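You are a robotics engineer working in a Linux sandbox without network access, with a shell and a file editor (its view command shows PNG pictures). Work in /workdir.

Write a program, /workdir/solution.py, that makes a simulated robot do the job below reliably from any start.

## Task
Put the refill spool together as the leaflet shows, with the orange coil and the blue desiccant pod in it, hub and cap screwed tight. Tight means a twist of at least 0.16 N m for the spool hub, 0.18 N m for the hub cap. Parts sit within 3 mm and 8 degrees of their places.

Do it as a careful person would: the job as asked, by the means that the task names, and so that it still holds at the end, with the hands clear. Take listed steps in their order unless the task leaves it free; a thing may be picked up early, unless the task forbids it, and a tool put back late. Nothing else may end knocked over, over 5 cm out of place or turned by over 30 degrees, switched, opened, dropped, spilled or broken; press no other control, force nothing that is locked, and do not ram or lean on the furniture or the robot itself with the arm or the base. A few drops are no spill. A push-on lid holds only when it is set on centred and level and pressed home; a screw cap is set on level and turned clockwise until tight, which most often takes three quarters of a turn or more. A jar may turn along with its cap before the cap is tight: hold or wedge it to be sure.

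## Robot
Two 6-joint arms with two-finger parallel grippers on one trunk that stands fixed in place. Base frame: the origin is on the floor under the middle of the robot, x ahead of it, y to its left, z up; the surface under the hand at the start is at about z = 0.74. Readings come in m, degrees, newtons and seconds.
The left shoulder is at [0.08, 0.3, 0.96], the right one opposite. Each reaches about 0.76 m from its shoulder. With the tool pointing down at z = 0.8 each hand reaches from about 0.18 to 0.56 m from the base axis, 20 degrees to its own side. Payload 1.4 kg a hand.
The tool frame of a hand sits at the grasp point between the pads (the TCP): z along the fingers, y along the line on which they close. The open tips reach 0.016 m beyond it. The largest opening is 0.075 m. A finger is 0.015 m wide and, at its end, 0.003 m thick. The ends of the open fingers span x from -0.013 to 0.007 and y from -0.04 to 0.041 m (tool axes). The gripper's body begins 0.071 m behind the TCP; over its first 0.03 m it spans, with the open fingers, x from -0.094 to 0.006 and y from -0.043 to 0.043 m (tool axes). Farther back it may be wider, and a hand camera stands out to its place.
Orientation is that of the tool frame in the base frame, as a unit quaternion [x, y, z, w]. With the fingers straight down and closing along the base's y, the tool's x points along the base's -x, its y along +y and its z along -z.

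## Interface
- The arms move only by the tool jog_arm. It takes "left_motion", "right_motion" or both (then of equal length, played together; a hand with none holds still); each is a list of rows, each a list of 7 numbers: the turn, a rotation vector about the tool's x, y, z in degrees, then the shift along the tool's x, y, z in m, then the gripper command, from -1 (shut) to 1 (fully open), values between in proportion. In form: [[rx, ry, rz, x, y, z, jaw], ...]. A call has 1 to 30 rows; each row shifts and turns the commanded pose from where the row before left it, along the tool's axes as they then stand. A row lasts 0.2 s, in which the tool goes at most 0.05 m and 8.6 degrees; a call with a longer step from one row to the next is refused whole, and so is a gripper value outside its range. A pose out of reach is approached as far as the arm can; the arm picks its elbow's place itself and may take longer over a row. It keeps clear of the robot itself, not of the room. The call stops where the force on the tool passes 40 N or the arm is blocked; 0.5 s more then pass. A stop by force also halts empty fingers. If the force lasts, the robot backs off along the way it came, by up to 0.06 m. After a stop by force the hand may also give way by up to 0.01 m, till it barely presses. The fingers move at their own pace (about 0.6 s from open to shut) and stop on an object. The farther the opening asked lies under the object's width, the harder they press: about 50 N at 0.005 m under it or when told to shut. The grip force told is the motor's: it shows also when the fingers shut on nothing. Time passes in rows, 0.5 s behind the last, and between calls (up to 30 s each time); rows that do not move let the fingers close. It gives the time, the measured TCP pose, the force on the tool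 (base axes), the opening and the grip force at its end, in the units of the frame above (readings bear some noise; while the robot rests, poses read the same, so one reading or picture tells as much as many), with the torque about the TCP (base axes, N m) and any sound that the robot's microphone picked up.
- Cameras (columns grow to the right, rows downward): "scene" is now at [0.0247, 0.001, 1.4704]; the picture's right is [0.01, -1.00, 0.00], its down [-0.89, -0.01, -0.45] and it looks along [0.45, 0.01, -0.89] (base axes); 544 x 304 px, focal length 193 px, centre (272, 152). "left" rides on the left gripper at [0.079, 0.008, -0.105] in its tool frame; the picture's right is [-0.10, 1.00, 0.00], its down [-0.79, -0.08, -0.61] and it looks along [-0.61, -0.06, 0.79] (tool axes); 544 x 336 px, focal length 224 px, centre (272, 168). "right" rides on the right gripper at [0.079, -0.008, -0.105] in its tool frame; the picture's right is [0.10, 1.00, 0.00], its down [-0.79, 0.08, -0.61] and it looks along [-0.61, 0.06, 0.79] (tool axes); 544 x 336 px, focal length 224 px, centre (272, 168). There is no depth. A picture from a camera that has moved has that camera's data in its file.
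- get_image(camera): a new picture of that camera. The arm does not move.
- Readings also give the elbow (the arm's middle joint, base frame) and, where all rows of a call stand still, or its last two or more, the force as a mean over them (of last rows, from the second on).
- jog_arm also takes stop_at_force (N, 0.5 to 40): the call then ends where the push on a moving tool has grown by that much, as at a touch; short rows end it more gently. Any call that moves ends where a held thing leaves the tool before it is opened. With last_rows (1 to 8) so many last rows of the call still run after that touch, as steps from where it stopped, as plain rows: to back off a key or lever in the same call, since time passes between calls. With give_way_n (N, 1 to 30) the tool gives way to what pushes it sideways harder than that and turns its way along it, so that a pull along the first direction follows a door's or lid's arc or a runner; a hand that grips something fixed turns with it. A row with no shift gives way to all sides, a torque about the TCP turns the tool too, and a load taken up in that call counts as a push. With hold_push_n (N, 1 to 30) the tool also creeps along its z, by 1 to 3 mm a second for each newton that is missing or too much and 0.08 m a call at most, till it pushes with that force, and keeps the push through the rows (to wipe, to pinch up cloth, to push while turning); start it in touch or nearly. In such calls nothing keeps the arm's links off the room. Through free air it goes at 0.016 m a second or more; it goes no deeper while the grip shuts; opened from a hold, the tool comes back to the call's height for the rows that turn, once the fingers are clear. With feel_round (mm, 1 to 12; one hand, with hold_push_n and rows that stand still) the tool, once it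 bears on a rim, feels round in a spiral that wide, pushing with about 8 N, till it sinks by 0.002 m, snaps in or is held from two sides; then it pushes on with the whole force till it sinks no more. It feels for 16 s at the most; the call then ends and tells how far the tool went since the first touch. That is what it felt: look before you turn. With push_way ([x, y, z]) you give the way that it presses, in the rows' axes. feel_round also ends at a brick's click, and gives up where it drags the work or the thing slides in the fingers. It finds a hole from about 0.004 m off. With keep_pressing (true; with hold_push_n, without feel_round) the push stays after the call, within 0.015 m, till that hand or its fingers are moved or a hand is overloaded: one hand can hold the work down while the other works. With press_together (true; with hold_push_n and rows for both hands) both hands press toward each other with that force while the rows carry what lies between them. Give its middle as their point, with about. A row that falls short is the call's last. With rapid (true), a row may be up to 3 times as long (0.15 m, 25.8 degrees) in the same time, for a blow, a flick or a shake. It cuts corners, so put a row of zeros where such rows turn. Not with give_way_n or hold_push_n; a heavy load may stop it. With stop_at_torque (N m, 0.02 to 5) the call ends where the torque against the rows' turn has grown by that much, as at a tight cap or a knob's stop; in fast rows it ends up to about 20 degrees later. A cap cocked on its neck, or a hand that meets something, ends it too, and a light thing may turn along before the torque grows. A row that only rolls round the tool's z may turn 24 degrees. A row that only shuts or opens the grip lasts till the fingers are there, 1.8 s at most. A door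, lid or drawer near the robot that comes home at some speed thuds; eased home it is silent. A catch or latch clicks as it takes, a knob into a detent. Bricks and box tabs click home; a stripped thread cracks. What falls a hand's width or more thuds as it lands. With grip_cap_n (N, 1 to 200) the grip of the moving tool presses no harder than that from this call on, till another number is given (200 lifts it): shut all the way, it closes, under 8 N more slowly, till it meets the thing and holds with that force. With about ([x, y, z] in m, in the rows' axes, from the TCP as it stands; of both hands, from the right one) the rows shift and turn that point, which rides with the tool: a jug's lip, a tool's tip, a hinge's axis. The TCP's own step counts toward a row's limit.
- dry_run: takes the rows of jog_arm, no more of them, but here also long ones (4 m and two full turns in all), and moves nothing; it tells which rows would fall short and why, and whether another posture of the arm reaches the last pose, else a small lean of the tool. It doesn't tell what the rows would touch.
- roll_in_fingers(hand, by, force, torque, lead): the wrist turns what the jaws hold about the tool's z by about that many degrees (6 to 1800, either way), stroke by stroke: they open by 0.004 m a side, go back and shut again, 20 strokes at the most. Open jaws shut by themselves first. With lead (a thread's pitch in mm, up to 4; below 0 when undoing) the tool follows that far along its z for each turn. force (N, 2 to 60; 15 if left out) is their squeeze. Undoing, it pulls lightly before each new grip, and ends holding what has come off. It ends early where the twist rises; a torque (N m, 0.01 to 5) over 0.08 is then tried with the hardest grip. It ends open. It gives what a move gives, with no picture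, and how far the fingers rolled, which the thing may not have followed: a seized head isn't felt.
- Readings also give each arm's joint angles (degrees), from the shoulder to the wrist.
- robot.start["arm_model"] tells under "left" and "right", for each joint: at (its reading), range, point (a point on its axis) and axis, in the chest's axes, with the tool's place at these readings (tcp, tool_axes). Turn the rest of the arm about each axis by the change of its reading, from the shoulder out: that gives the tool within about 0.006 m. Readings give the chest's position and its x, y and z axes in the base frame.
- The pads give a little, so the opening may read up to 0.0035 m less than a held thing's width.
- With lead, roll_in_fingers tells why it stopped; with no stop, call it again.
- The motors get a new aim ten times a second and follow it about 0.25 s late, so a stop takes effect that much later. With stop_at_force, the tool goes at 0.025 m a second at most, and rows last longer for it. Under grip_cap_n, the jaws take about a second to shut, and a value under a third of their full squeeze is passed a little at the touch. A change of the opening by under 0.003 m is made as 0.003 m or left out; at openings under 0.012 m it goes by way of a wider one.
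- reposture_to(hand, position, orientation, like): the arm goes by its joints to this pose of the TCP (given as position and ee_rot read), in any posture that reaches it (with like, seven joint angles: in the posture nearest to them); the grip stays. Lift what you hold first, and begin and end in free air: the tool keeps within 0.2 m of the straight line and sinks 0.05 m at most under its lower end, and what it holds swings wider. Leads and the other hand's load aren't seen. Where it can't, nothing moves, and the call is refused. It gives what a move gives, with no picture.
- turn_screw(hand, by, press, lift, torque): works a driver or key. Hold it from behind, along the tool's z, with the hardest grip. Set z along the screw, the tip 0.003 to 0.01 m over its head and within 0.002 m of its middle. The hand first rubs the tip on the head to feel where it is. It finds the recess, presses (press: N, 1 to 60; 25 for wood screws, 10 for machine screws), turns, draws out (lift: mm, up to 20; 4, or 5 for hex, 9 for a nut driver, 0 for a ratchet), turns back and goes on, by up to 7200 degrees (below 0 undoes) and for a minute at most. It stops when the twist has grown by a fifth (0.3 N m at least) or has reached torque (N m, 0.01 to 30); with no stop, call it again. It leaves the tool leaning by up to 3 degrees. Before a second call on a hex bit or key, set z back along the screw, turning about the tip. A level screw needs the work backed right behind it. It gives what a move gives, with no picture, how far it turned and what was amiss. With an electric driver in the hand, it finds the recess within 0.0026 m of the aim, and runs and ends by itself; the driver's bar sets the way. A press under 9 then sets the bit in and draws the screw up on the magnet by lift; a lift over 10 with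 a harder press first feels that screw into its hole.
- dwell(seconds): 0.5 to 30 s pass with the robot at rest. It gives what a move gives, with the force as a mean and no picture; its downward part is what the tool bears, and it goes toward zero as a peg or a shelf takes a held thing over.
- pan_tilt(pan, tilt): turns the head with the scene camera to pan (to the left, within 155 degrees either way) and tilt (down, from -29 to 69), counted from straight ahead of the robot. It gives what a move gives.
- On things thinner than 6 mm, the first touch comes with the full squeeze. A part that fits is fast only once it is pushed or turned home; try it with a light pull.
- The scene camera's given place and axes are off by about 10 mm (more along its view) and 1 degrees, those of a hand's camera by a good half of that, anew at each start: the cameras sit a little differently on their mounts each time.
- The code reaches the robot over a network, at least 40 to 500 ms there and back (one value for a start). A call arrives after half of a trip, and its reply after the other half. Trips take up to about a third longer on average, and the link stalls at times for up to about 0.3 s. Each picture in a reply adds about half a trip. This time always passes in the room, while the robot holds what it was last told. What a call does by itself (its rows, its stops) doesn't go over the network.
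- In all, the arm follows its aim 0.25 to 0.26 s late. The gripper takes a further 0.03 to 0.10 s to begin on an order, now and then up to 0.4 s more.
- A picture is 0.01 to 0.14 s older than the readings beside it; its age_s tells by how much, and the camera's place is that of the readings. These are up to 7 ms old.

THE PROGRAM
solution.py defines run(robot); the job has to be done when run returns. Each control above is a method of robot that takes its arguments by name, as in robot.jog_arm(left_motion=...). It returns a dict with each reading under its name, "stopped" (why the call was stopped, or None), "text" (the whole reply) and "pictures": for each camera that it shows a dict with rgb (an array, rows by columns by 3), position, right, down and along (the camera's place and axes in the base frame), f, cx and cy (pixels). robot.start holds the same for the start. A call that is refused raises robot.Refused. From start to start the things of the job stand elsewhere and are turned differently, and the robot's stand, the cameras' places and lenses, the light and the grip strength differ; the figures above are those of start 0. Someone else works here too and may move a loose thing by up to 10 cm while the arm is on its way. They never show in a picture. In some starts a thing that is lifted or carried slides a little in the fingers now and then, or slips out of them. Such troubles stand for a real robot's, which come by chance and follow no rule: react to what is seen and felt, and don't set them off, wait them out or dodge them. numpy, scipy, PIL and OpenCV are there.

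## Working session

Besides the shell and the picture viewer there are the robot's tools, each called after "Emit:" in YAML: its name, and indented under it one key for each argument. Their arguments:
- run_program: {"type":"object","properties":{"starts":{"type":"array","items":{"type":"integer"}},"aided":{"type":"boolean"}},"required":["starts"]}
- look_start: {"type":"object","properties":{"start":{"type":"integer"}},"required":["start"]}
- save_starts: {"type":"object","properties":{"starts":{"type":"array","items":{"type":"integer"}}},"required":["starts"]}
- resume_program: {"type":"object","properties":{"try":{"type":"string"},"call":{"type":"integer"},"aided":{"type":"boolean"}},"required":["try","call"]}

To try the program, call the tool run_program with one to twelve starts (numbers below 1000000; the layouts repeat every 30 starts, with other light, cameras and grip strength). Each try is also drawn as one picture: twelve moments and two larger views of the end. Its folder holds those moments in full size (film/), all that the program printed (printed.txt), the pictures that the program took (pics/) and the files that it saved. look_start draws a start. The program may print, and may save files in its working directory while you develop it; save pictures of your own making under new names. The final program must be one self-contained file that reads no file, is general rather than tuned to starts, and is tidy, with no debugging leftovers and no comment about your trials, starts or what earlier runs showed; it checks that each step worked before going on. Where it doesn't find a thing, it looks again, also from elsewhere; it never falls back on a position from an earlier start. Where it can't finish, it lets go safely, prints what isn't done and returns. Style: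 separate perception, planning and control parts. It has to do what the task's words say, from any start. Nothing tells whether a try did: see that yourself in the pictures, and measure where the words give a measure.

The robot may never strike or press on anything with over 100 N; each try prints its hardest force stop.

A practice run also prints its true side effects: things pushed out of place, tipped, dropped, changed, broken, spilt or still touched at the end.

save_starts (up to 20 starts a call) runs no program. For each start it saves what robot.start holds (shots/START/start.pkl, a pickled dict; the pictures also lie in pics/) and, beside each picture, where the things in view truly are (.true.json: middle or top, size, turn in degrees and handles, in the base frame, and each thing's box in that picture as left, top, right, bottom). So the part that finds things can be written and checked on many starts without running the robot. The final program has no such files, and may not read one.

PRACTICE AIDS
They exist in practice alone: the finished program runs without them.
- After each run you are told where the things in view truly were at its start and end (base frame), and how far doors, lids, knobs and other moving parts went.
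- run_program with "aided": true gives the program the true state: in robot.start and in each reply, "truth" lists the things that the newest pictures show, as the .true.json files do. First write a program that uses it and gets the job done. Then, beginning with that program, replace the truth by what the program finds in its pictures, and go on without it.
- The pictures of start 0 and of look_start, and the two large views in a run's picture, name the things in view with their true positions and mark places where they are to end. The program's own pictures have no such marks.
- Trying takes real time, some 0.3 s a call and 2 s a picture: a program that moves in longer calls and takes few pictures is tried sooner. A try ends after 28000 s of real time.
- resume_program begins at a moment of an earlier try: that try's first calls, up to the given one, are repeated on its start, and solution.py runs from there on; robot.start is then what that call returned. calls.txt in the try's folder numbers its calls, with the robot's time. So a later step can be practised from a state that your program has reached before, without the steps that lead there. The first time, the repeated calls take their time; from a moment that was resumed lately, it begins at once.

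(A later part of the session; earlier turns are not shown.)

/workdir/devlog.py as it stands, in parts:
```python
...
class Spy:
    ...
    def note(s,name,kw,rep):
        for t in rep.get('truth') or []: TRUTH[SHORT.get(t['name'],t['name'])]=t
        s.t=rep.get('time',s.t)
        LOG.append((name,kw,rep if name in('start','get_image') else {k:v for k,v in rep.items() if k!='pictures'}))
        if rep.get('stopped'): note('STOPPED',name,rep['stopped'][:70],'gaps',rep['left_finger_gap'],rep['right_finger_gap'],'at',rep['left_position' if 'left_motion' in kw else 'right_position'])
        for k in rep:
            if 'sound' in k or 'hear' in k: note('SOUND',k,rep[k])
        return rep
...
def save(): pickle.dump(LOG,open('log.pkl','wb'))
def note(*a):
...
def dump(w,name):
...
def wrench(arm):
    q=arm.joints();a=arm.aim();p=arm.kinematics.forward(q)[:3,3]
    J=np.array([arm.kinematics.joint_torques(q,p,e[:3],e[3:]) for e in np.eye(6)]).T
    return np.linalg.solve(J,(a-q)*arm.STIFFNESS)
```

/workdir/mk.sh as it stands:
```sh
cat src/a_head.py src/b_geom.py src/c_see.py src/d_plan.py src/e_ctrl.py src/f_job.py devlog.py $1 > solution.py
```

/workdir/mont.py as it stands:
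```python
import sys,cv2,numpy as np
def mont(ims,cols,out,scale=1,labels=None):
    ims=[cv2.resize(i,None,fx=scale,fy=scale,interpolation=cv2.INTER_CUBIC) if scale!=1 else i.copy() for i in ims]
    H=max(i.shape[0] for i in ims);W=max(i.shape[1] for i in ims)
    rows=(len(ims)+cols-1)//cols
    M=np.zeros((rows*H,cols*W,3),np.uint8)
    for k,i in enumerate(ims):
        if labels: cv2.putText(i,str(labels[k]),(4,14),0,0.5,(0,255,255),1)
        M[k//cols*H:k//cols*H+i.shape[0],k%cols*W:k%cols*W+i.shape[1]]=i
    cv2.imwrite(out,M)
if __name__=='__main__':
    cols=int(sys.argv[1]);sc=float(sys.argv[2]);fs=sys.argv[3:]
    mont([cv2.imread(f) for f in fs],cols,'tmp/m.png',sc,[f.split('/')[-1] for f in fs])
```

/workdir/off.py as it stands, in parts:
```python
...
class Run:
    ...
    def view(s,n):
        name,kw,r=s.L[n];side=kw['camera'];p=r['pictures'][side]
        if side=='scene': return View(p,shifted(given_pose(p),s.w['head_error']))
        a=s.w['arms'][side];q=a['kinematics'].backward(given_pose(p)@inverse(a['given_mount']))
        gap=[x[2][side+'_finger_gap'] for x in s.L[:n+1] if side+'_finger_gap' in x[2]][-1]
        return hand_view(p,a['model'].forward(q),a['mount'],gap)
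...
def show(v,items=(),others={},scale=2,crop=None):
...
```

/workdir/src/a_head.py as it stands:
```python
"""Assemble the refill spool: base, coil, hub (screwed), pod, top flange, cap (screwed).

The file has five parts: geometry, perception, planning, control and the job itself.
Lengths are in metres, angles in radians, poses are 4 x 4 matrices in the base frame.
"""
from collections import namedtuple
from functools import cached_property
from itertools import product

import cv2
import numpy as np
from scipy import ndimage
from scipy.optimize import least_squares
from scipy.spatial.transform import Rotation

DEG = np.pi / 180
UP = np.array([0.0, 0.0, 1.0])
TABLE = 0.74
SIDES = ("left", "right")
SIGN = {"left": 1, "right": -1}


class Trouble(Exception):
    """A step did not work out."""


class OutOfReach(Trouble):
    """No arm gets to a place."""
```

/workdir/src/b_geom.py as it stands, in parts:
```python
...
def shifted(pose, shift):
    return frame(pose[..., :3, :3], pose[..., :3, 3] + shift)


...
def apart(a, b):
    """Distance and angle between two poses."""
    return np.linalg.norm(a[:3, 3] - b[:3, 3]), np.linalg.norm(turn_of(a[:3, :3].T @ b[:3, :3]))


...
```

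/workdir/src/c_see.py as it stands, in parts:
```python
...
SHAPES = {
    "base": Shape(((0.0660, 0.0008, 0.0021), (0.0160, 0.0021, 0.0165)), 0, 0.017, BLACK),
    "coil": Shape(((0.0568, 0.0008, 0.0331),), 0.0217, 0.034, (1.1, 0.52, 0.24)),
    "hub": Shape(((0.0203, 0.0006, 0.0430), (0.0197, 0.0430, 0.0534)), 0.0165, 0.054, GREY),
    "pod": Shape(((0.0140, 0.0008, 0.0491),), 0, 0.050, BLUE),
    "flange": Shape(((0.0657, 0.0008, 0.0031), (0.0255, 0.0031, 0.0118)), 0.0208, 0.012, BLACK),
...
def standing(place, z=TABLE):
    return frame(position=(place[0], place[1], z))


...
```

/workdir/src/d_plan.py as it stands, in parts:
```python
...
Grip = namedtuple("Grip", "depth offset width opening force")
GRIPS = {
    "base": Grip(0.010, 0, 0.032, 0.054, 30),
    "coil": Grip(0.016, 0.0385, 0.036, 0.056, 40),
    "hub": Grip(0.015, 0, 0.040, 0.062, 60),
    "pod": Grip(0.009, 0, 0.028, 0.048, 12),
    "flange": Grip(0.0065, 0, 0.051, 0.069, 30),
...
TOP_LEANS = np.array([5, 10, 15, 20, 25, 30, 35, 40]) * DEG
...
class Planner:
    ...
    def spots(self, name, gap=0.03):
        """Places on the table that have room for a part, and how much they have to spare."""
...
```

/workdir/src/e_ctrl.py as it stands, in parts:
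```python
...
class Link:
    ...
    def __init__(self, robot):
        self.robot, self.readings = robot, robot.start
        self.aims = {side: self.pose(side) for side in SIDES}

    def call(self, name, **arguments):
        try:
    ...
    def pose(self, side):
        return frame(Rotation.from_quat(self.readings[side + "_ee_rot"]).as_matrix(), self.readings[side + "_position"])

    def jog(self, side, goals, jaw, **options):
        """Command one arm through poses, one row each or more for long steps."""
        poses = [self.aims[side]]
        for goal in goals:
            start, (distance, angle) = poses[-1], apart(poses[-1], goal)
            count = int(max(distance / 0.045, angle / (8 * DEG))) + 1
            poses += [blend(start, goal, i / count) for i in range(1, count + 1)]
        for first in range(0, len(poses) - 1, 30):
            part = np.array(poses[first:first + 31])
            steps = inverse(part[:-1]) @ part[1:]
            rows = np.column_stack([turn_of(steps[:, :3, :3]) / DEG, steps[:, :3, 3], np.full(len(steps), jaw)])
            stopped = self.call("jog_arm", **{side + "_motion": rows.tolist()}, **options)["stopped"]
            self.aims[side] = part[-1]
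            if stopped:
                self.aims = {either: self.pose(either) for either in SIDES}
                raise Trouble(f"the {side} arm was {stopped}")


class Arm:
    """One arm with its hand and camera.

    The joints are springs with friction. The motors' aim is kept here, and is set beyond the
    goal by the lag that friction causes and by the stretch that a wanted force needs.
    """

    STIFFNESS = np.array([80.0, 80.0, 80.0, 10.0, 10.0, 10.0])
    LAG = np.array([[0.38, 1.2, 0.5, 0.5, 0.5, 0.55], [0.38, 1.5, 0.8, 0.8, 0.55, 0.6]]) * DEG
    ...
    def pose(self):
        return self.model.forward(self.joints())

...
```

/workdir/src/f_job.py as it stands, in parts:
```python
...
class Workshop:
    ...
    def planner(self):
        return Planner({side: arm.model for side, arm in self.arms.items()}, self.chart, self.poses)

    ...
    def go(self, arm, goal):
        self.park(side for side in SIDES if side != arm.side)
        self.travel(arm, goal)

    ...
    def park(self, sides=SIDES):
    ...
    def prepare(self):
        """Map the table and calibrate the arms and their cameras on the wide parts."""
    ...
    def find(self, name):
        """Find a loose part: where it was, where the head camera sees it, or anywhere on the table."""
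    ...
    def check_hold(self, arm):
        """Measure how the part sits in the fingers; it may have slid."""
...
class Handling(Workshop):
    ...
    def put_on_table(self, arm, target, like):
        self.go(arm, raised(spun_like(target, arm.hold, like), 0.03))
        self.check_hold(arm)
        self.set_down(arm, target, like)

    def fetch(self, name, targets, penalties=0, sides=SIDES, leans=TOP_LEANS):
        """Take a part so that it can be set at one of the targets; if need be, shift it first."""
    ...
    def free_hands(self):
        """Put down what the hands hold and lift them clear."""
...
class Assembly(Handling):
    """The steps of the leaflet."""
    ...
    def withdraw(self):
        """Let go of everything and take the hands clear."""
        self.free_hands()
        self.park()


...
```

```bash
cd /workdir && python3 - <<'EOF'
import re
s=open('src/e_ctrl.py').read()
s=s.replace('''            if stopped:
                self.aims = {either: self.pose(either) for either in SIDES}
                raise Trouble(f"the {side} arm was {stopped}")
''','''            if stopped:
                self.halt()
                raise Trouble(f"the {side} arm was {stopped}")

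    def halt(self):
        """After a stop, command both arms to just where they are, so that their aims are known again."""
        for side in SIDES:
            self.aims[side] = self.pose(side)
        for side in SIDES:
            self.aims[side] = self.pose(side)
            self.call("reposture_to", hand=side, position=self.readings[side + "_position"],
                      orientation=self.readings[side + "_ee_rot"], like=self.readings[side + "_joint angles"])
''')
open('src/e_ctrl.py','w').write(s)
EOF
cat > exp13.py <<'EOF'
def run(robot):
    w=Assembly(Spy(robot))
    try:
        w.prepare();dump(w,'base')
        arm=w.arms['right'];s='right';r=w.link.readings;p=shifted(arm.link.pose(s),(0.02,0.02,0.03))
        rep=arm.link.call('reposture_to',hand=s,position=list(p[:3,3]),orientation=list(r[s+'_ee_rot']),like=list(r[s+'_joint angles']))
        arm.link.aims[s]=p;r=arm.link.call('dwell',seconds=2)
        note('reposture',apart(p,arm.link.pose(s)),wrench(arm),r['right_contact_force'],r['right_wrist_torque'])
        V={'A':(Grip(0.0065,0,.051,.069,30),TOP_LEANS),'B':(Grip(0.0065,0,.051,.069,60),TOP_LEANS),'C':(Grip(0.008,0,.051,.069,30),TOP_LEANS[:1]),'D':(Grip(0.008,0,.051,.069,10),TOP_LEANS[:1])}
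        for k in 'ABCD'*3:
            GRIPS['flange'],leans=V[k]
            try:
                w.free_hands();w.find('flange')
                places,spare=w.planner.spots('flange',0.012)
                arm,plan=w.fetch('flange',np.array([standing(p) for p in places]),-10*spare,leans=leans)
                p=arm.pose()
                for j in range(2):
                    w.go(arm,shifted(p,(-0.03,0.05*(1-2*j),0.06)));w.check_hold(arm)
                w.put_on_table(arm,plan.target,plan.place)
                note('RESULT',k,'ok')
            except Trouble as t: note('RESULT',k,t)
        w.withdraw()
    except Exception: note(traceback.format_exc())
    finally: save()
EOF
sh mk.sh exp13.py
```

```text
(no output)
```

Emit:
run_program:
  starts: [5,7]
  aided: true

```text
start 5: the program ran to its end; ended at 118 s after 44 calls; force stops 0; side effects: none; picture: runs/033_start5/film.png
truly, at the start (base frame, m): spool base middle [0.446, -0.135, 0.748], turned 64.0 degrees; filament coil middle [0.343, 0.08, 0.757], turned 110.0 degrees; desiccant pod middle [0.567, -0.157, 0.765], turned 95.0 degrees; top flange middle [0.48, -0.324, 0.746], turned -2.0 degrees; spool hub middle [0.522, 0.196, 0.76], turned 147.0 degrees; hub cap middle [0.295, -0.258, 0.75], turned -75.0 degrees
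truly, at the end (base frame, m): spool base middle [0.446, -0.135, 0.748], turned 64.0 degrees; filament coil middle [0.343, 0.08, 0.757], turned 110.0 degrees; desiccant pod middle [0.567, -0.157, 0.765], turned 95.0 degrees; top flange middle [0.48, -0.324, 0.746], turned -2.0 degrees; spool hub middle [0.522, 0.196, 0.76], turned 147.0 degrees; hub cap middle [0.295, -0.258, 0.75], turned -75.0 degrees

start 7: the program ran to its end; ended at 612 s after 335 calls; force stops 0; side effects: none; picture: runs/033_start7/film.png
truly, at the start (base frame, m): spool base middle [0.509, -0.065, 0.748], turned 38.0 degrees; filament coil middle [0.54, 0.208, 0.757], turned -51.0 degrees; desiccant pod middle [0.439, -0.191, 0.765], turned -163.0 degrees; top flange middle [0.423, -0.315, 0.746], turned 73.0 degrees; spool hub middle [0.385, 0.082, 0.76], turned 55.0 degrees; hub cap middle [0.366, -0.046, 0.75], turned 114.0 degrees; spool leaflet middle [0.743, -0.135, 0.873], turned -90.0 degrees
truly, at the end (base frame, m): spool base middle [0.509, -0.065, 0.748], turned 38.0 degrees; filament coil middle [0.54, 0.208, 0.757], turned -51.0 degrees; desiccant pod middle [0.439, -0.191, 0.765], turned -163.0 degrees; top flange middle [0.466, -0.475, 0.746], turned 54.0 degrees; spool hub middle [0.385, 0.082, 0.76], turned 55.0 degrees; hub cap middle [0.366, -0.046, 0.75], turned 114.0 degrees
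```

```bash
cd /workdir && for s in 5 7; do grep -E "reposture|RESULT|grip|STOPPED|Trace|Error|Trouble" runs/033_start$s/out.txt | cut -c1-250; done; tail -12 runs/033_start5/out.txt | cut -c1-300
```

```text
44 114s Traceback (most recent call last):
Traceback (most recent call last):
<run_path>.Trouble: reposture_to was refused: it found no way there; nothing moved
45 112s reposture (np.float64(0.003051229260478498), np.float64(0.006308477596291244)) [ 7.89  9.94  3.72 -1.93  2.16 -1.74] [-2.2, -3.4, -0.1] [-0.02, -0.05, 0.06]
55 131s grip flange [-0.56  0.16 -0.67] 0.051 27.4
70 156s RESULT A ok
81 176s grip flange [ 0.03 -0.59 -0.17] 0.0506 54.9
96 200s RESULT B ok
105 217s grip flange [-0.09  0.48 -0.86] 0.051 25.7
120 241s RESULT C ok
131 262s grip flange [ 0.02  0.43 -0.83] 0.0513 12.7
146 286s RESULT D ok
159 309s grip flange [ 0.01  0.45 -0.18] 0.051 26.4
174 333s RESULT A ok
185 352s grip flange [-0.86  0.24 -1.12] 0.0506 54.5
200 377s RESULT B ok
212 398s grip flange [-0.47 -0.5  -0.34] 0.051 27.8
213 401s STOPPED jog_arm stopped in row 7 (right hand): the held thing left the tool; the comma gaps 0.075 0.0165 at [0.463, -0.4752, 0.7965]
215 402s RESULT C the right arm was stopped in row 7 (right hand): the held thing left the tool; the commanded pose is now the measured one
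224 420s grip flange [ 0.04  0.24 -0.15] 0.0513 12.6
237 441s RESULT D ok
246 458s grip flange [-0.19  0.17 -0.97] 0.051 25.8
260 480s RESULT A ok
271 500s grip flange [ 0.44 -0.05 -0.6 ] 0.0506 54.7
286 524s RESULT B ok
295 541s grip flange [0.58 0.72 0.05] 0.051 26.8
308 562s RESULT C ok
320 584s grip flange [ 0.89 -0.38 -0.5 ] 0.0513 12.4
333 606s RESULT D ok
Refused: it found no way there; nothing moved

The above exception was the direct cause of the following exception:

Traceback (most recent call last):
  File "solution.py", line 1909, in run
    rep=arm.link.call('reposture_to',hand=s,position=list(p[:3,3]),orientation=list(r[s+'_ee_rot']),like=list(r[s+'_joint angles']))
  File "solution.py", line 1065, in call
    raise Trouble(f"{name} was refused: {refusal}") from refusal
<run_path>.Trouble: reposture_to was refused: it found no way there; nothing moved
```

```bash
cd /workdir && python3 - <<'EOF'
s=open('src/e_ctrl.py').read()
a=s.index("                self.halt()");b=s.index("class Arm:")
s=s[:a]+'''                self.aims, self.adrift = {either: self.pose(either) for either in SIDES}, True
                raise Trouble(f"the {side} arm was {stopped}")

    def resync(self):
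        """After a stop the aims are known only roughly; set them outright, in free air."""
        for side in SIDES if self.adrift else ():
            pose, readings = self.pose(side), self.readings
            self.call("reposture_to", hand=side, position=readings[side + "_position"],
                      orientation=readings[side + "_ee_rot"], like=readings[side + "_joint angles"])
            self.aims[side] = pose
        self.adrift = False


'''+s[b:]
s=s.replace('''        self.aims = {side: self.pose(side) for side in SIDES}

    def call''','''        self.aims, self.adrift = {side: self.pose(side) for side in SIDES}, False

    def call''')
open('src/e_ctrl.py','w').write(s)
s=open('exp13.py').read()
a=s.index("        arm=w.arms['right']");b=s.index("        V={")
s=s[:a]+s[b:]
s=s.replace("w.free_hands();w.find","w.free_hands()\n                if w.link.adrift: w.park();w.link.resync()\n                w.find").replace("'ABCD'*3","'ABCD'*4")
open('exp13.py','w').write(s)
EOF
sh mk.sh exp13.py
```

```text
(no output)
```

Emit:
run_program:
  starts: [5,1]
  aided: true

```text
start 5: the program ran to its end; ended at 762 s after 412 calls; force stops 0; side effects: none; picture: runs/034_start5/film.png
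truly, at the start (base frame, m): spool base middle [0.446, -0.135, 0.748], turned 64.0 degrees; filament coil middle [0.343, 0.08, 0.757], turned 110.0 degrees; desiccant pod middle [0.567, -0.157, 0.765], turned 95.0 degrees; top flange middle [0.48, -0.324, 0.746], turned -2.0 degrees; spool hub middle [0.522, 0.196, 0.76], turned 147.0 degrees; hub cap middle [0.295, -0.258, 0.75], turned -75.0 degrees
truly, at the end (base frame, m): spool base middle [0.446, -0.135, 0.748], turned 64.0 degrees; filament coil middle [0.343, 0.08, 0.757], turned 110.0 degrees; desiccant pod middle [0.567, -0.157, 0.765], turned 95.0 degrees; top flange middle [0.466, -0.389, 0.746], turned -20.0 degrees; spool hub middle [0.522, 0.196, 0.76], turned 147.0 degrees; hub cap middle [0.295, -0.258, 0.75], turned -75.0 degrees

start 1: the program ran to its end; ended at 734 s after 358 calls; force stops 0; side effects: none; picture: runs/034_start1/film.png
truly, at the start (base frame, m): spool base middle [0.336, 0.128, 0.748], turned 176.0 degrees; filament coil middle [0.497, 0.165, 0.757], turned -78.0 degrees; desiccant pod middle [0.41, -0.136, 0.765], turned -91.0 degrees; top flange middle [0.436, -0.269, 0.746], turned -23.0 degrees; spool hub middle [0.335, 0.283, 0.76], turned -92.0 degrees; hub cap middle [0.311, -0.12, 0.75], turned 58.0 degrees
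truly, at the end (base frame, m): spool base middle [0.336, 0.128, 0.748], turned 176.0 degrees; filament coil middle [0.497, 0.165, 0.757], turned -78.0 degrees; desiccant pod middle [0.41, -0.136, 0.765], turned -91.0 degrees; top flange middle [0.411, -0.4, 0.746], turned -90.0 degrees; spool hub middle [0.335, 0.283, 0.76], turned -92.0 degrees; hub cap middle [0.311, -0.12, 0.75], turned 58.0 degrees
```

```bash
cd /workdir && for s in 5 1; do echo == $s; grep -E "RESULT|STOPPED|Trace|Error|Trouble" runs/034_start$s/out.txt | cut -c1-170; done; grep -h "hold flange" runs/034*/out.txt | awk '{print}' | cut -c1-90 | head -50
```

```text
== 5
72 169s RESULT A ok
100 216s RESULT B ok
128 264s RESULT C ok
156 313s RESULT D ok
184 360s RESULT A ok
212 408s RESULT B ok
240 456s RESULT C ok
268 504s RESULT D ok
296 552s RESULT A ok
324 598s RESULT B ok
342 630s STOPPED jog_arm stopped in row 11 (right hand): the held thing left the tool; the comm gaps 0.0749 0.0262 at [0.4813, -0.495, 0.8286]
342 630s RESULT C the right arm was stopped in row 11 (right hand): the held thing left the tool; the commanded pose is now the measured one
359 663s STOPPED jog_arm stopped in row 8 (right hand): the held thing left the tool; the comma gaps 0.0749 0.0406 at [0.4714, -0.4919, 0.7898]
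359 663s RESULT D the right arm was stopped in row 8 (right hand): the held thing left the tool; the commanded pose is now the measured one
362 669s RESULT A the flange has slipped from the fingers
392 722s RESULT B ok
407 749s STOPPED jog_arm stopped in row 9 (right hand): the held thing left the tool; the comma gaps 0.0749 0.0365 at [0.4632, -0.3948, 0.8471]
407 749s RESULT C the right arm was stopped in row 9 (right hand): the held thing left the tool; the commanded pose is now the measured one
410 755s RESULT D the flange has slipped from the fingers
== 1
62 159s RESULT A ok
84 200s RESULT B ok
97 226s STOPPED jog_arm stopped in row 6 (right hand): the held thing left the tool; the comma gaps 0.075 0.0264 at [0.4069, -0.4035, 0.7927]
97 226s RESULT C the right arm was stopped in row 6 (right hand): the held thing left the tool; the commanded pose is now the measured one
122 275s RESULT D ok
134 299s STOPPED jog_arm stopped in row 9 (right hand): the held thing left the tool; the comma gaps 0.075 0.0382 at [0.3804, -0.3549, 0.8523]
134 299s RESULT A the right arm was stopped in row 9 (right hand): the held thing left the tool; the commanded pose is now the measured one
137 305s RESULT B the flange has slipped from the fingers
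163 356s RESULT C ok
179 387s STOPPED jog_arm stopped in row 6 (right hand): the held thing left the tool; the comma gaps 0.075 0.0337 at [0.3821, -0.358, 0.8486]
179 387s RESULT D the right arm was stopped in row 6 (right hand): the held thing left the tool; the commanded pose is now the measured one
204 436s RESULT A ok
228 481s RESULT B ok
250 523s RESULT C ok
272 565s RESULT D ok
294 608s RESULT A ok
312 642s STOPPED jog_arm stopped in row 7 (right hand): the held thing left the tool; the comma gaps 0.075 0.0 at [0.4085, -0.4055, 0.7703]
312 642s RESULT B the right arm was stopped in row 7 (right hand): the held thing left the tool; the commanded pose is now the measured one
329 676s STOPPED jog_arm stopped in row 8 (right hand): the held thing left the tool; the comma gaps 0.075 0.0267 at [0.3733, -0.4536, 0.8545]
329 676s RESULT C the right arm was stopped in row 8 (right hand): the held thing left the tool; the commanded pose is now the measured one
356 727s RESULT D ok
51 137s hold flange  s0.77 n122 [-0.   0.  -0.2  0.   0.1] at [ 424.6 -269.   775.8] err [
53 140s hold flange  s0.97 n155 [-0.1 -0.  -0.   0.  -0.1] at [ 399.2 -217.9  835.1] err [
55 144s hold flange  s0.99 n157 [-0. -0. -0.  0.  0.] at [ 394.9 -318.4  835.2] err [-10. 
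57 148s hold flange  s0.71 n114 [ 0.1 -0.   0.1  0.1  0.1] at [ 396.1 -399.   776.6] err [
73 179s hold flange  s0.67 n107 [0.4 0.6 0.1 0.  0.2] at [ 400.6 -399.9  775.4] err [-10. 
75 183s hold flange  s1.00 n160 [-0.1  0.  -0.2 -0.1 -0.2] at [ 374.3 -350.8  835.9] err [
77 186s hold flange  s1.00 n160 [ 0. -0. -0.  0.  0.] at [ 367.7 -449.3  835.1] err [-10. 
79 189s hold flange  s0.69 n110 [ 0.1 -0.   0.1  0.1  0.1] at [ 397.5 -400.3  777.5] err [
111 254s hold flange  s0.67 n107 [ 0.2  0.3 -0.   0.2  0.2] at [ 397.6 -400.6  775.6] err 
113 257s hold flange  s1.00 n160 [-0.1  0.1 -0.2 -0.1 -0.2] at [ 368.9 -351.7  833.9] err 
115 261s hold flange  s1.00 n160 [ 0. -0. -0. -0. -0.] at [ 366.  -448.6  836.4] err [-10.
117 264s hold flange  s0.70 n114 [ 0.2 -0.1 -3.7  0.1  0. ] at [ 399.5 -400.9  773.7] err 
133 296s hold flange  s0.67 n107 [ 0.   0.6 -0.1  0.   0.1] at [ 399.6 -402.   775. ] err 
151 333s hold flange  s0.66 n105 [ 0.4 -1.1 -0.1  0.1  0.2] at [ 373.5 -347.5  776.5] err 
153 336s hold flange  s1.00 n157 [-0.1  0.  -0.1 -0.1 -0.1] at [ 347.1 -298.8  835.9] err 
155 340s hold flange  s1.00 n157 [ 0. -0. -0. -0. -0.] at [ 342.  -396.6  834.6] err [-10.
157 343s hold flange  s0.66 n105 [ 0.1 -0.   0.1  0.1  0.1] at [ 393.4 -399.8  776.7] err 
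178 384s hold flange  s0.66 n106 [ 0.4 -1.5 -0.3  0.3  0.1] at [ 399.9 -403.4  773.4] err 
193 414s hold flange  s0.66 n106 [ 0.3  0.4 -0.1  0.1  0.1] at [ 389.7 -384.5  776.2] err 
195 418s hold flange  s0.99 n159 [-0.1  0.  -0.1 -0.1 -0.1] at [ 362.9 -334.8  834. ] err 
197 421s hold flange  s1.00 n160 [ 0. -0. -0.  0. -0.] at [ 358.3 -434.   835.4] err [-10.
199 424s hold flange  s0.67 n107 [ 0.1 -0.   0.1  0.1  0. ] at [ 394.7 -399.   777.4] err 
215 456s hold flange  s0.66 n105 [ 0.1  0.5 -0.4  0.1  0.1] at [ 397.3 -401.1  774.6] err 
217 459s hold flange  s1.00 n159 [-0.1  0.  -0.1 -0.1 -0.1] at [ 370.8 -351.8  833.5] err 
219 463s hold flange  s1.00 n159 [ 0. -0. -0. -0.  0.] at [ 365.9 -450.8  833.2] err [-10.
221 466s hold flange  s0.69 n110 [ 0.1 -0.   0.1  0.1  0.1] at [ 397.8 -400.   778.5] err 
239 502s hold flange  s0.67 n106 [ 0.6  1.1 -0.4  0.2  0.2] at [ 399.9 -400.4  774.5] err 
241 505s hold flange  s0.99 n159 [-0.1  0.1 -0.2 -0.1 -0.2] at [ 372.8 -350.8  832.6] err 
243 508s hold flange  s1.00 n160 [ 0. -0. -0. -0. -0.] at [ 367.7 -449.3  834.2] err [-10.
245 512s hold flange  s0.70 n112 [ 0.1 -0.   0.1  0.1  0.1] at [ 399.  -398.5  779.2] err 
261 544s hold flange  s0.67 n107 [ 0.2  0.9 -0.4  0.1  0. ] at [ 399.8 -398.2  772.9] err 
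263 548s hold flange  s0.99 n158 [-0.1  0.  -0.1 -0.1 -0.1] at [ 373.5 -348.4  830.1] err 
265 551s hold flange  s1.00 n158 [ 0. -0. -0.  0. -0.] at [ 368.9 -447.7  832.5] err [-10.
267 554s hold flange  s0.69 n110 [ 0.1 -0.   0.1  0.1  0.1] at [ 399.3 -399.2  777.7] err 
283 587s hold flange  s0.71 n114 [0.2 0.3 0.  0.1 0. ] at [ 401.7 -391.   773.1] err [-10.
285 590s hold flange  s0.99 n159 [-0.1  0.  -0.  -0.  -0. ] at [ 377.3 -340.   830.5] err 
287 594s hold flange  s1.00 n160 [ 0. -0. -0.  0. -0.] at [ 370.1 -440.   833.5] err [-10.
289 597s hold flange  s0.69 n111 [ 0.1 -0.   0.1  0.1  0.1] at [ 398.1 -398.5  777.2] err 
305 629s hold flange  s0.68 n108 [ 0.5  1.  -0.2  0.3  0.1] at [ 400.6 -398.9  772.9] err 
307 632s hold flange  s0.99 n158 [-0.1  0.  -0.1 -0.1 -0.1] at [ 375.9 -349.2  829.7] err 
309 636s hold flange  s0.99 n158 [ 0. -0. -0.  0.  0.] at [ 372.  -447.9  831. ] err [-10.
311 639s hold flange  s0.71 n113 [ 0.1 -0.   0.1  0.1  0.1] at [ 400.2 -399.   778. ] err 
326 669s hold flange  s0.68 n109 [ 0.3 -0.3  0.   0.1 -0. ] at [ 397.2 -399.9  775.5] err 
328 672s hold flange  s1.00 n160 [-0.1  0.  -0.1 -0.1 -0.1] at [ 371.1 -351.1  834.7] err 
343 702s hold flange  s0.65 n103 [ 0.2 -0.  -0.1  0.1  0.1] at [ 374.7 -438.7  775.7] err 
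345 706s hold flange  s1.00 n158 [-0.1  0.  -0.2 -0.1 -0.2] at [ 348.7 -389.9  836.2] err 
347 709s hold flange  s1.00 n158 [ 0. -0. -0.  0.  0.] at [ 343.2 -489.1  836.4] err [-10.
349 713s hold flange  s0.71 n112 [ 0.1 -0.   0.1  0.1  0. ] at [ 395.  -400.2  778. ] err 
59 147s hold flange  s0.73 n117 [-0.3 -0.7 -0.  -0.2 -0. ] at [ 480.6 -321.7  764.1] err [
61 150s hold flange  s0.98 n142 [-0.  -0.  -0.1 -0.  -0. ] at [ 458.6 -275.2  811.2] err [
```

```bash
cd /workdir && grep -nE "coil" runs/031_start8/out.txt | head -30 | cut -c1-170; sed -n 238,256p runs/031_start6/out.txt | cut -c1-200; cat > t12.py <<'EOF'
from off import *
ims=[];lab=[]
for d,pat in (('031_start5','(sight|hold) base'),('031_start6','sight cap')):
    R=Run(d);k=0
    for l in R.out:
        m=re.match(r'(\d+) \d+s %s.* s(\S+) n(\d+) .* at \[(.*?)\]'%pat,l)
        if m:
            name='base' if 'base' in pat else 'cap'
            at=np.array(m.groups()[-1].split(),float)/1000;n=int(m[1])
            if name=='cap' and at[2]<.79: continue
            v=R.view(n);p=standing(at,at[2]-SHAPES[name].height/2)
            ims.append(show(v,[(name,p)],scale=4,crop=220));lab.append('%s %d'%(d,n));k+=1
            if k==6: break
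print(len(ims));mont(ims[:24],4,'tmp/m.png',1,lab)
EOF
python3 t12.py
```

```text
5:43 108s DONE base base [310. -10. 748.] y97.0 t0 coil [493.  20. 757.] y-31.0 t0 hub [368. 231. 760.] y-74.0 t90 pod [ 375. -150.  765.] y54.0 t0 flange [ 528. -233.  7
6:45 118s plan coil left True 0.2434 [-36.  60. -29. -44.  -4.  -9.] [-55.  35.  16. -65.  -2.  -0.]
7:47 124s sight coil s0.70 n131 [-1.2 -1.1  1.3  0.2  0.3] at [498.2  15.5 758.3] err [ 5. -4.  1.] tilt 0
8:47 124s sight coil s0.52 n97 [ 0.4 -2.7 -0.5  0.3 -0. ] at [499.7  13.9 756.5] err [ 7. -6. -0.] tilt 0
9:49 128s sight coil s0.71 n137 [0.2 1.2 0.6 0.2 0.4] at [499.6  17.9 757.6] err [ 7. -2.  1.] tilt 0
10:49 128s plan coil left True 0.2501 [-36.  56. -21. -53.  -2.   0.] [-55.  32.  23. -73.  -2.  -0.]
11:51 131s sight coil s0.69 n124 [-1.5 -3.8  0.7 -0.  -0.1] at [498.   14.1 758.3] err [ 5. -6.  1.] tilt 0
12:51 131s sight coil s0.65 n117 [-1.3 -3.9  0.5 -0.2 -0.4] at [498.1  14.  758.1] err [ 5. -6.  1.] tilt 0
13:53 134s sight coil s0.71 n136 [-0.1 -0.2  0.3  0.1  0.2] at [499.5  17.6 757.9] err [ 6. -2.  1.] tilt 0
14:53 134s plan coil left True 0.2505 [-36.  56. -21. -53.  -2.   0.] [-55.  32.  23. -73.  -2.  -0.]
15:55 137s sight coil s0.70 n126 [-1.7 -3.5  0.5 -0.1 -0.1] at [497.8  14.2 758.4] err [ 5. -6.  1.] tilt 0
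16:55 137s sight coil s0.67 n123 [-1.3 -3.7 -0.1 -0.6 -0.9] at [498.   14.1 757.8] err [ 5. -6.  1.] tilt 0
17:57 140s sight coil s0.73 n139 [-0.2 -0.1 -0.   0.1  0.1] at [499.3  17.5 757.9] err [ 6. -2.  1.] tilt 0
18:57 140s plan coil left True 0.2508 [-36.  57. -22. -52.  -2.   0.] [-55.  32.  23. -73.  -2.  -0.]
19:59 144s sight coil s0.69 n124 [-1.3 -3.2  0.6 -0.  -0.2] at [498.   14.4 758.5] err [ 5. -6.  2.] tilt 0
20:59 144s sight coil s0.67 n123 [-1.  -3.3  0.3 -0.2 -0.7] at [498.1  14.3 758.2] err [ 5. -6.  1.] tilt 0
21:61 147s sight coil s0.73 n139 [-0.1  0.2  0.2  0.1  0.1] at [499.3  17.8 758.1] err [ 6. -2.  1.] tilt 0
22:61 147s plan coil left True 0.2507 [-36.  57. -22. -52.  -2.   0.] [-55.  32.  23. -73.  -2.  -0.]
23:63 150s sight coil s0.71 n127 [-1.3 -3.8  0.6 -0.1 -0.2] at [497.9  14.  758.7] err [ 5. -6.  2.] tilt 0
24:65 153s sight coil s0.77 n128 [ 0.2  0.9 -0.1 -0.2 -0.5] at [497.9  14.9 758.6] err [ 5. -5.  2.] tilt 0
25:68 159s grip coil [-0.6  -0.53 -0.39] 0.0382 35.9
26:70 161s hold coil  s0.92 n109 [-0.4  0.1  0.1  0.6 -1.7] at [494.3  18.8 782.5] err [ 5. -4.  2.] tilt 1
27:72 165s hold coil  s0.83 n99 [-0.6 -0.3  0.2 -0.1  0.4] at [311.8  -9.3 792.2] err [ 5. -2.  1.] tilt 3
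29:79 177s down coil [ 0.5   0.03 -0.05] [ 0.14 -0.05  1.91]
31:83 182s sight coil s0.72 n103 [-1.8  0.6  1.3  0.1  0.5] at [314.3 -12.4 762. ] err [ 4. -2.  1.] tilt 0
32:83 182s sight coil SEAT s0.70 n101 [-0.1  0.1  1.6  0.6  0.9] at [314.3 -12.4 762.3] err [ 4. -2.  1.] tilt 0
33:83 182s DUMP coil
34:83 182s DONE coil base [310. -10. 748.] y97.0 t0 coil [310. -10. 761.] y-49.0 t0 hub [368. 231. 760.] y-74.0 t90 pod [ 375. -150.  765.] y54.0 t0 flange [ 528. -233.  
52:125 278s sight coil s0.76 n113 [ 0.7  1.2  1.5 -0.1  0.1] at [314.8 -11.1 762.2] err [ 5. -1.  1.] tilt 0
60:150 330s sight coil s0.80 n102 [ 0.9 -1.7  1.   0.2 -0.2] at [315.6 -12.9 761.7] err [ 5. -3.  1.] tilt 0
475 1084s tight 0.3677 cap [366.  31. 800.] y18.0 t0 base [366.  31. 748.] y-85.0 t0
481 1093s sight base none
481 1093s sight coil none
481 1093s sight hub none
481 1093s sight flange s1.00 n102 [-0.3  1.3  1.3  0.1  0.1] at [366.7  34.1 785.3] err [1. 3. 1.] tilt 0
481 1093s sight cap s0.87 n77 [-2.5 -0.4  4.3 -0.   0. ] at [365.6  31.8 804.8] err [-0.  1.  5.] tilt 0
481 1093s sight cap SEAT s0.87 n77 [-1.6 -1.3  4.7 -0.9  0.5] at [365.5  31.6 805.2] err [-1.  1.  5.] tilt 0
484 1105s sight base s0.97 n64 [ 3.3 -1.1 -0.1 -0.1  0. ] at [368.3  32.8 748.4] err [2. 2. 0.] tilt 0
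484 1105s sight coil s1.00 n34 [-0.5  3.8 -0.1 -0.   0. ] at [367.6  35.3 760.6] err [ 2.  3. -0.] tilt 0
484 1105s sight hub none
484 1105s sight flange s0.87 n103 [ 1.3 -0.6  0.8 -0.1  0.1] at [368.   33.5 784.8] err [2. 3. 1.] tilt 0
484 1105s sight cap s0.93 n83 [-0.6  4.3  4.1 -0.1 -0.1] at [364.9  36.1 804.6] err [-1.  5.  5.] tilt 0
484 1105s sight cap SEAT s0.93 n83 [-3.   2.2  4.  -1.2 -1.6] at [364.9  36.2 804.5] err [-1.  5.  4.] tilt 0
484 1105s TROUBLE the cap does not sit in its place
486 1108s sight base s0.94 n63 [ 0.1  0.8 -0.3 -0.1  0. ] at [368.4  33.6 748.2] err [2. 3. 0.] tilt 0
486 1108s sight coil s0.94 n33 [0.1 0.8 0.1 0.  0. ] at [367.7  36.1 760.8] err [ 2.  4. -0.] tilt 0
486 1108s sight hub s0.35 n15 [12.1 -4.   2.2 -0.   0. ] at [381.1  29.3 777.2] err [15. -2.  2.] tilt 0
486 1108s sight flange s0.66 n98 [ 0.1  0.9  0.7 -0.1  0.1] at [368.1  34.4 784.7] err [2. 3. 1.] tilt 0
486 1108s sight cap SEAT s0.97 n86 [-2.5  1.8  3.5 -1.2 -0.8] at [365.6  36.5 804. ] err [-0.  6.  4.] tilt 0
12
```

View /workdir/tmp/m.png

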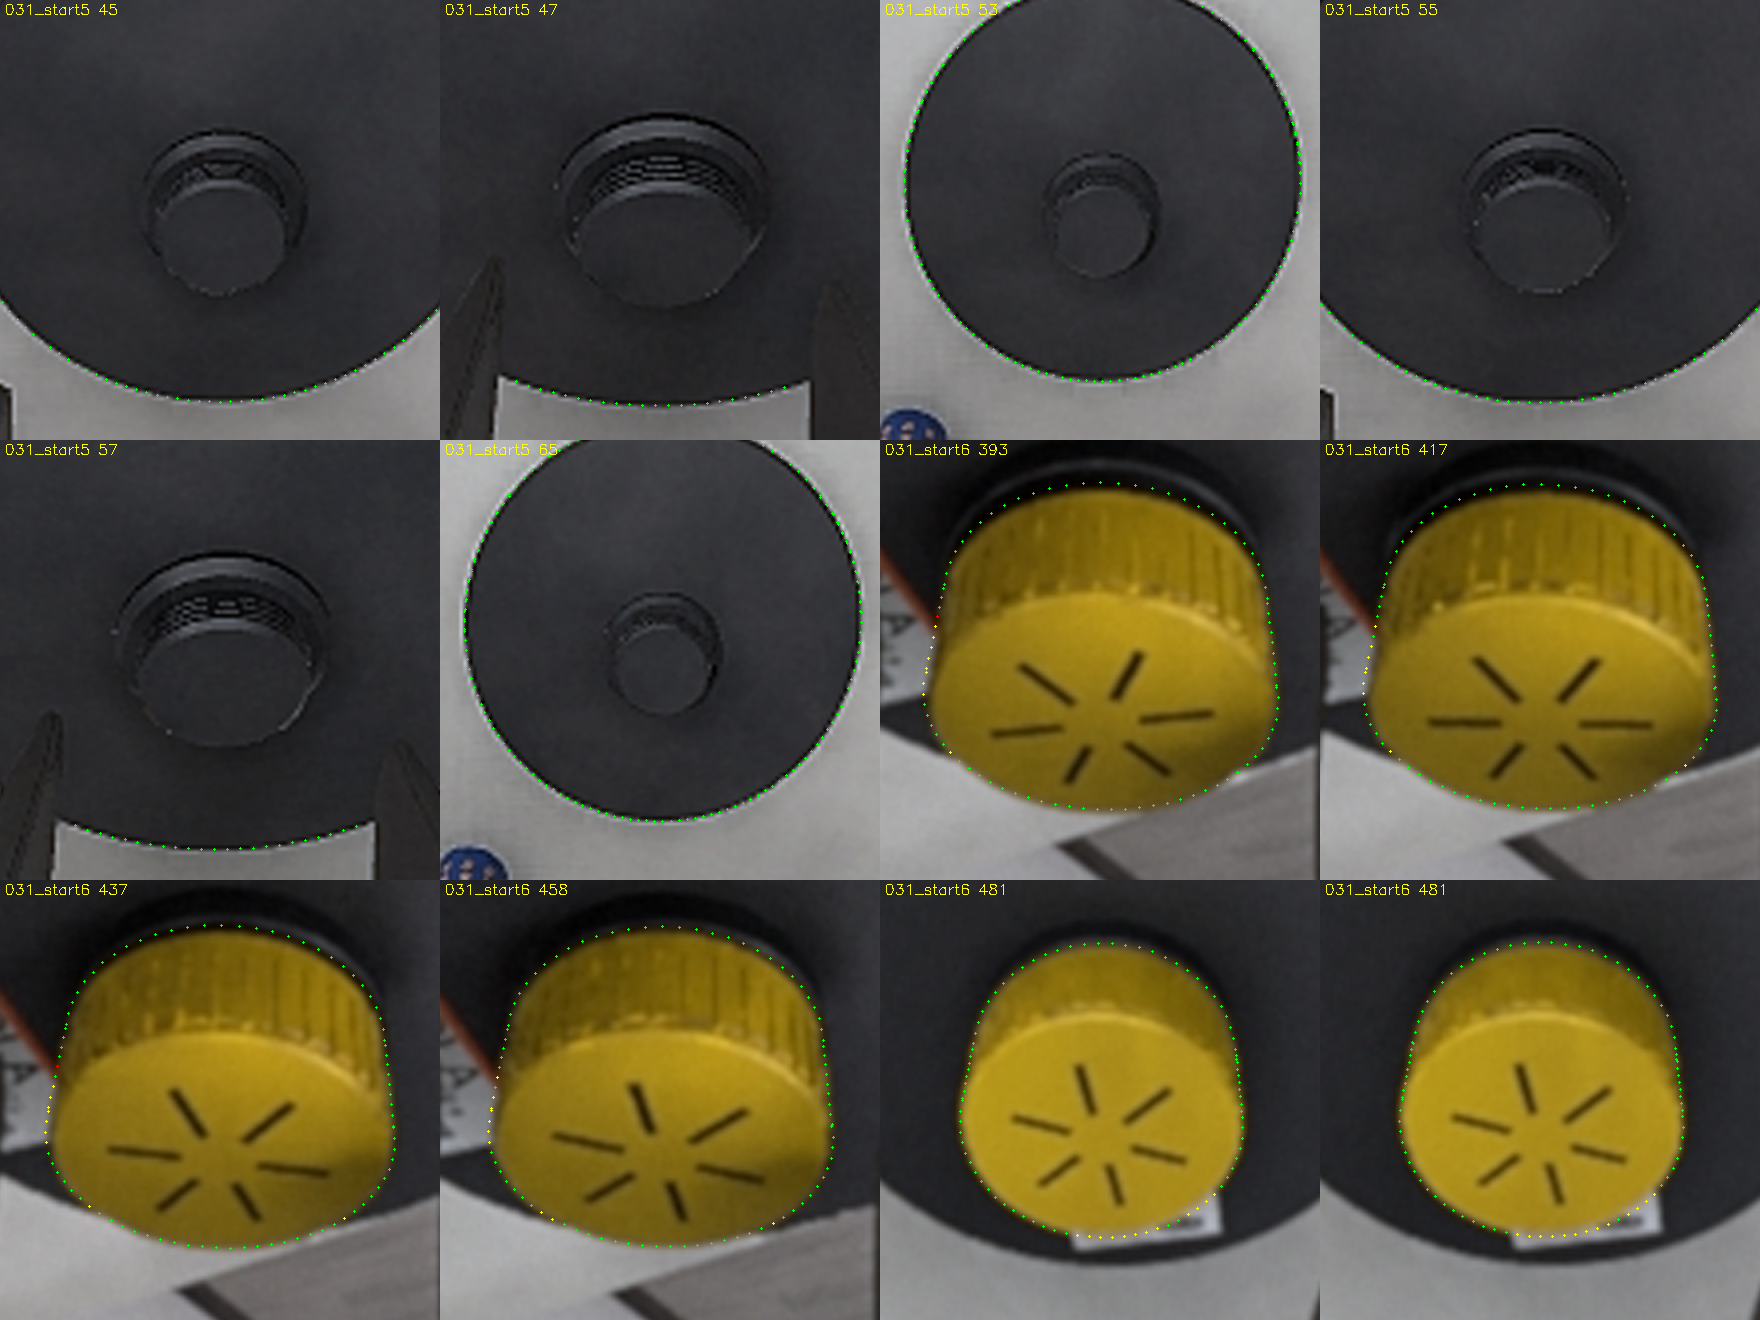

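```bash
cd /workdir && cat > t12.py <<'EOF'
from off import *
ims=[];lab=[]
for d,ns in (('031_start8',(47,49,65,83)),('031_start6',(47,49)),('031_start7',(47,49)),('031_start2',(47,))):
    R=Run(d)
    for l in R.out:
        m=re.match(r'(\d+) \d+s sight coil s(\S+) n(\d+) .* at \[(.*?)\]',l)
        if m and int(m[1]) in ns and '%s %s'%(d,m[1]) not in lab:
            name='coil'
            at=np.array(m.groups()[-1].split(),float)/1000;n=int(m[1])
            v=R.view(n);p=standing(at,at[2]-SHAPES[name].height/2)
            ims.append(show(v,[(name,p)],scale=3,crop=290));lab.append('%s %d'%(d,n))
print(len(ims));mont(ims[:24],3,'tmp/m.png',1,lab)
EOF
python3 t12.py
```

```text
9
```

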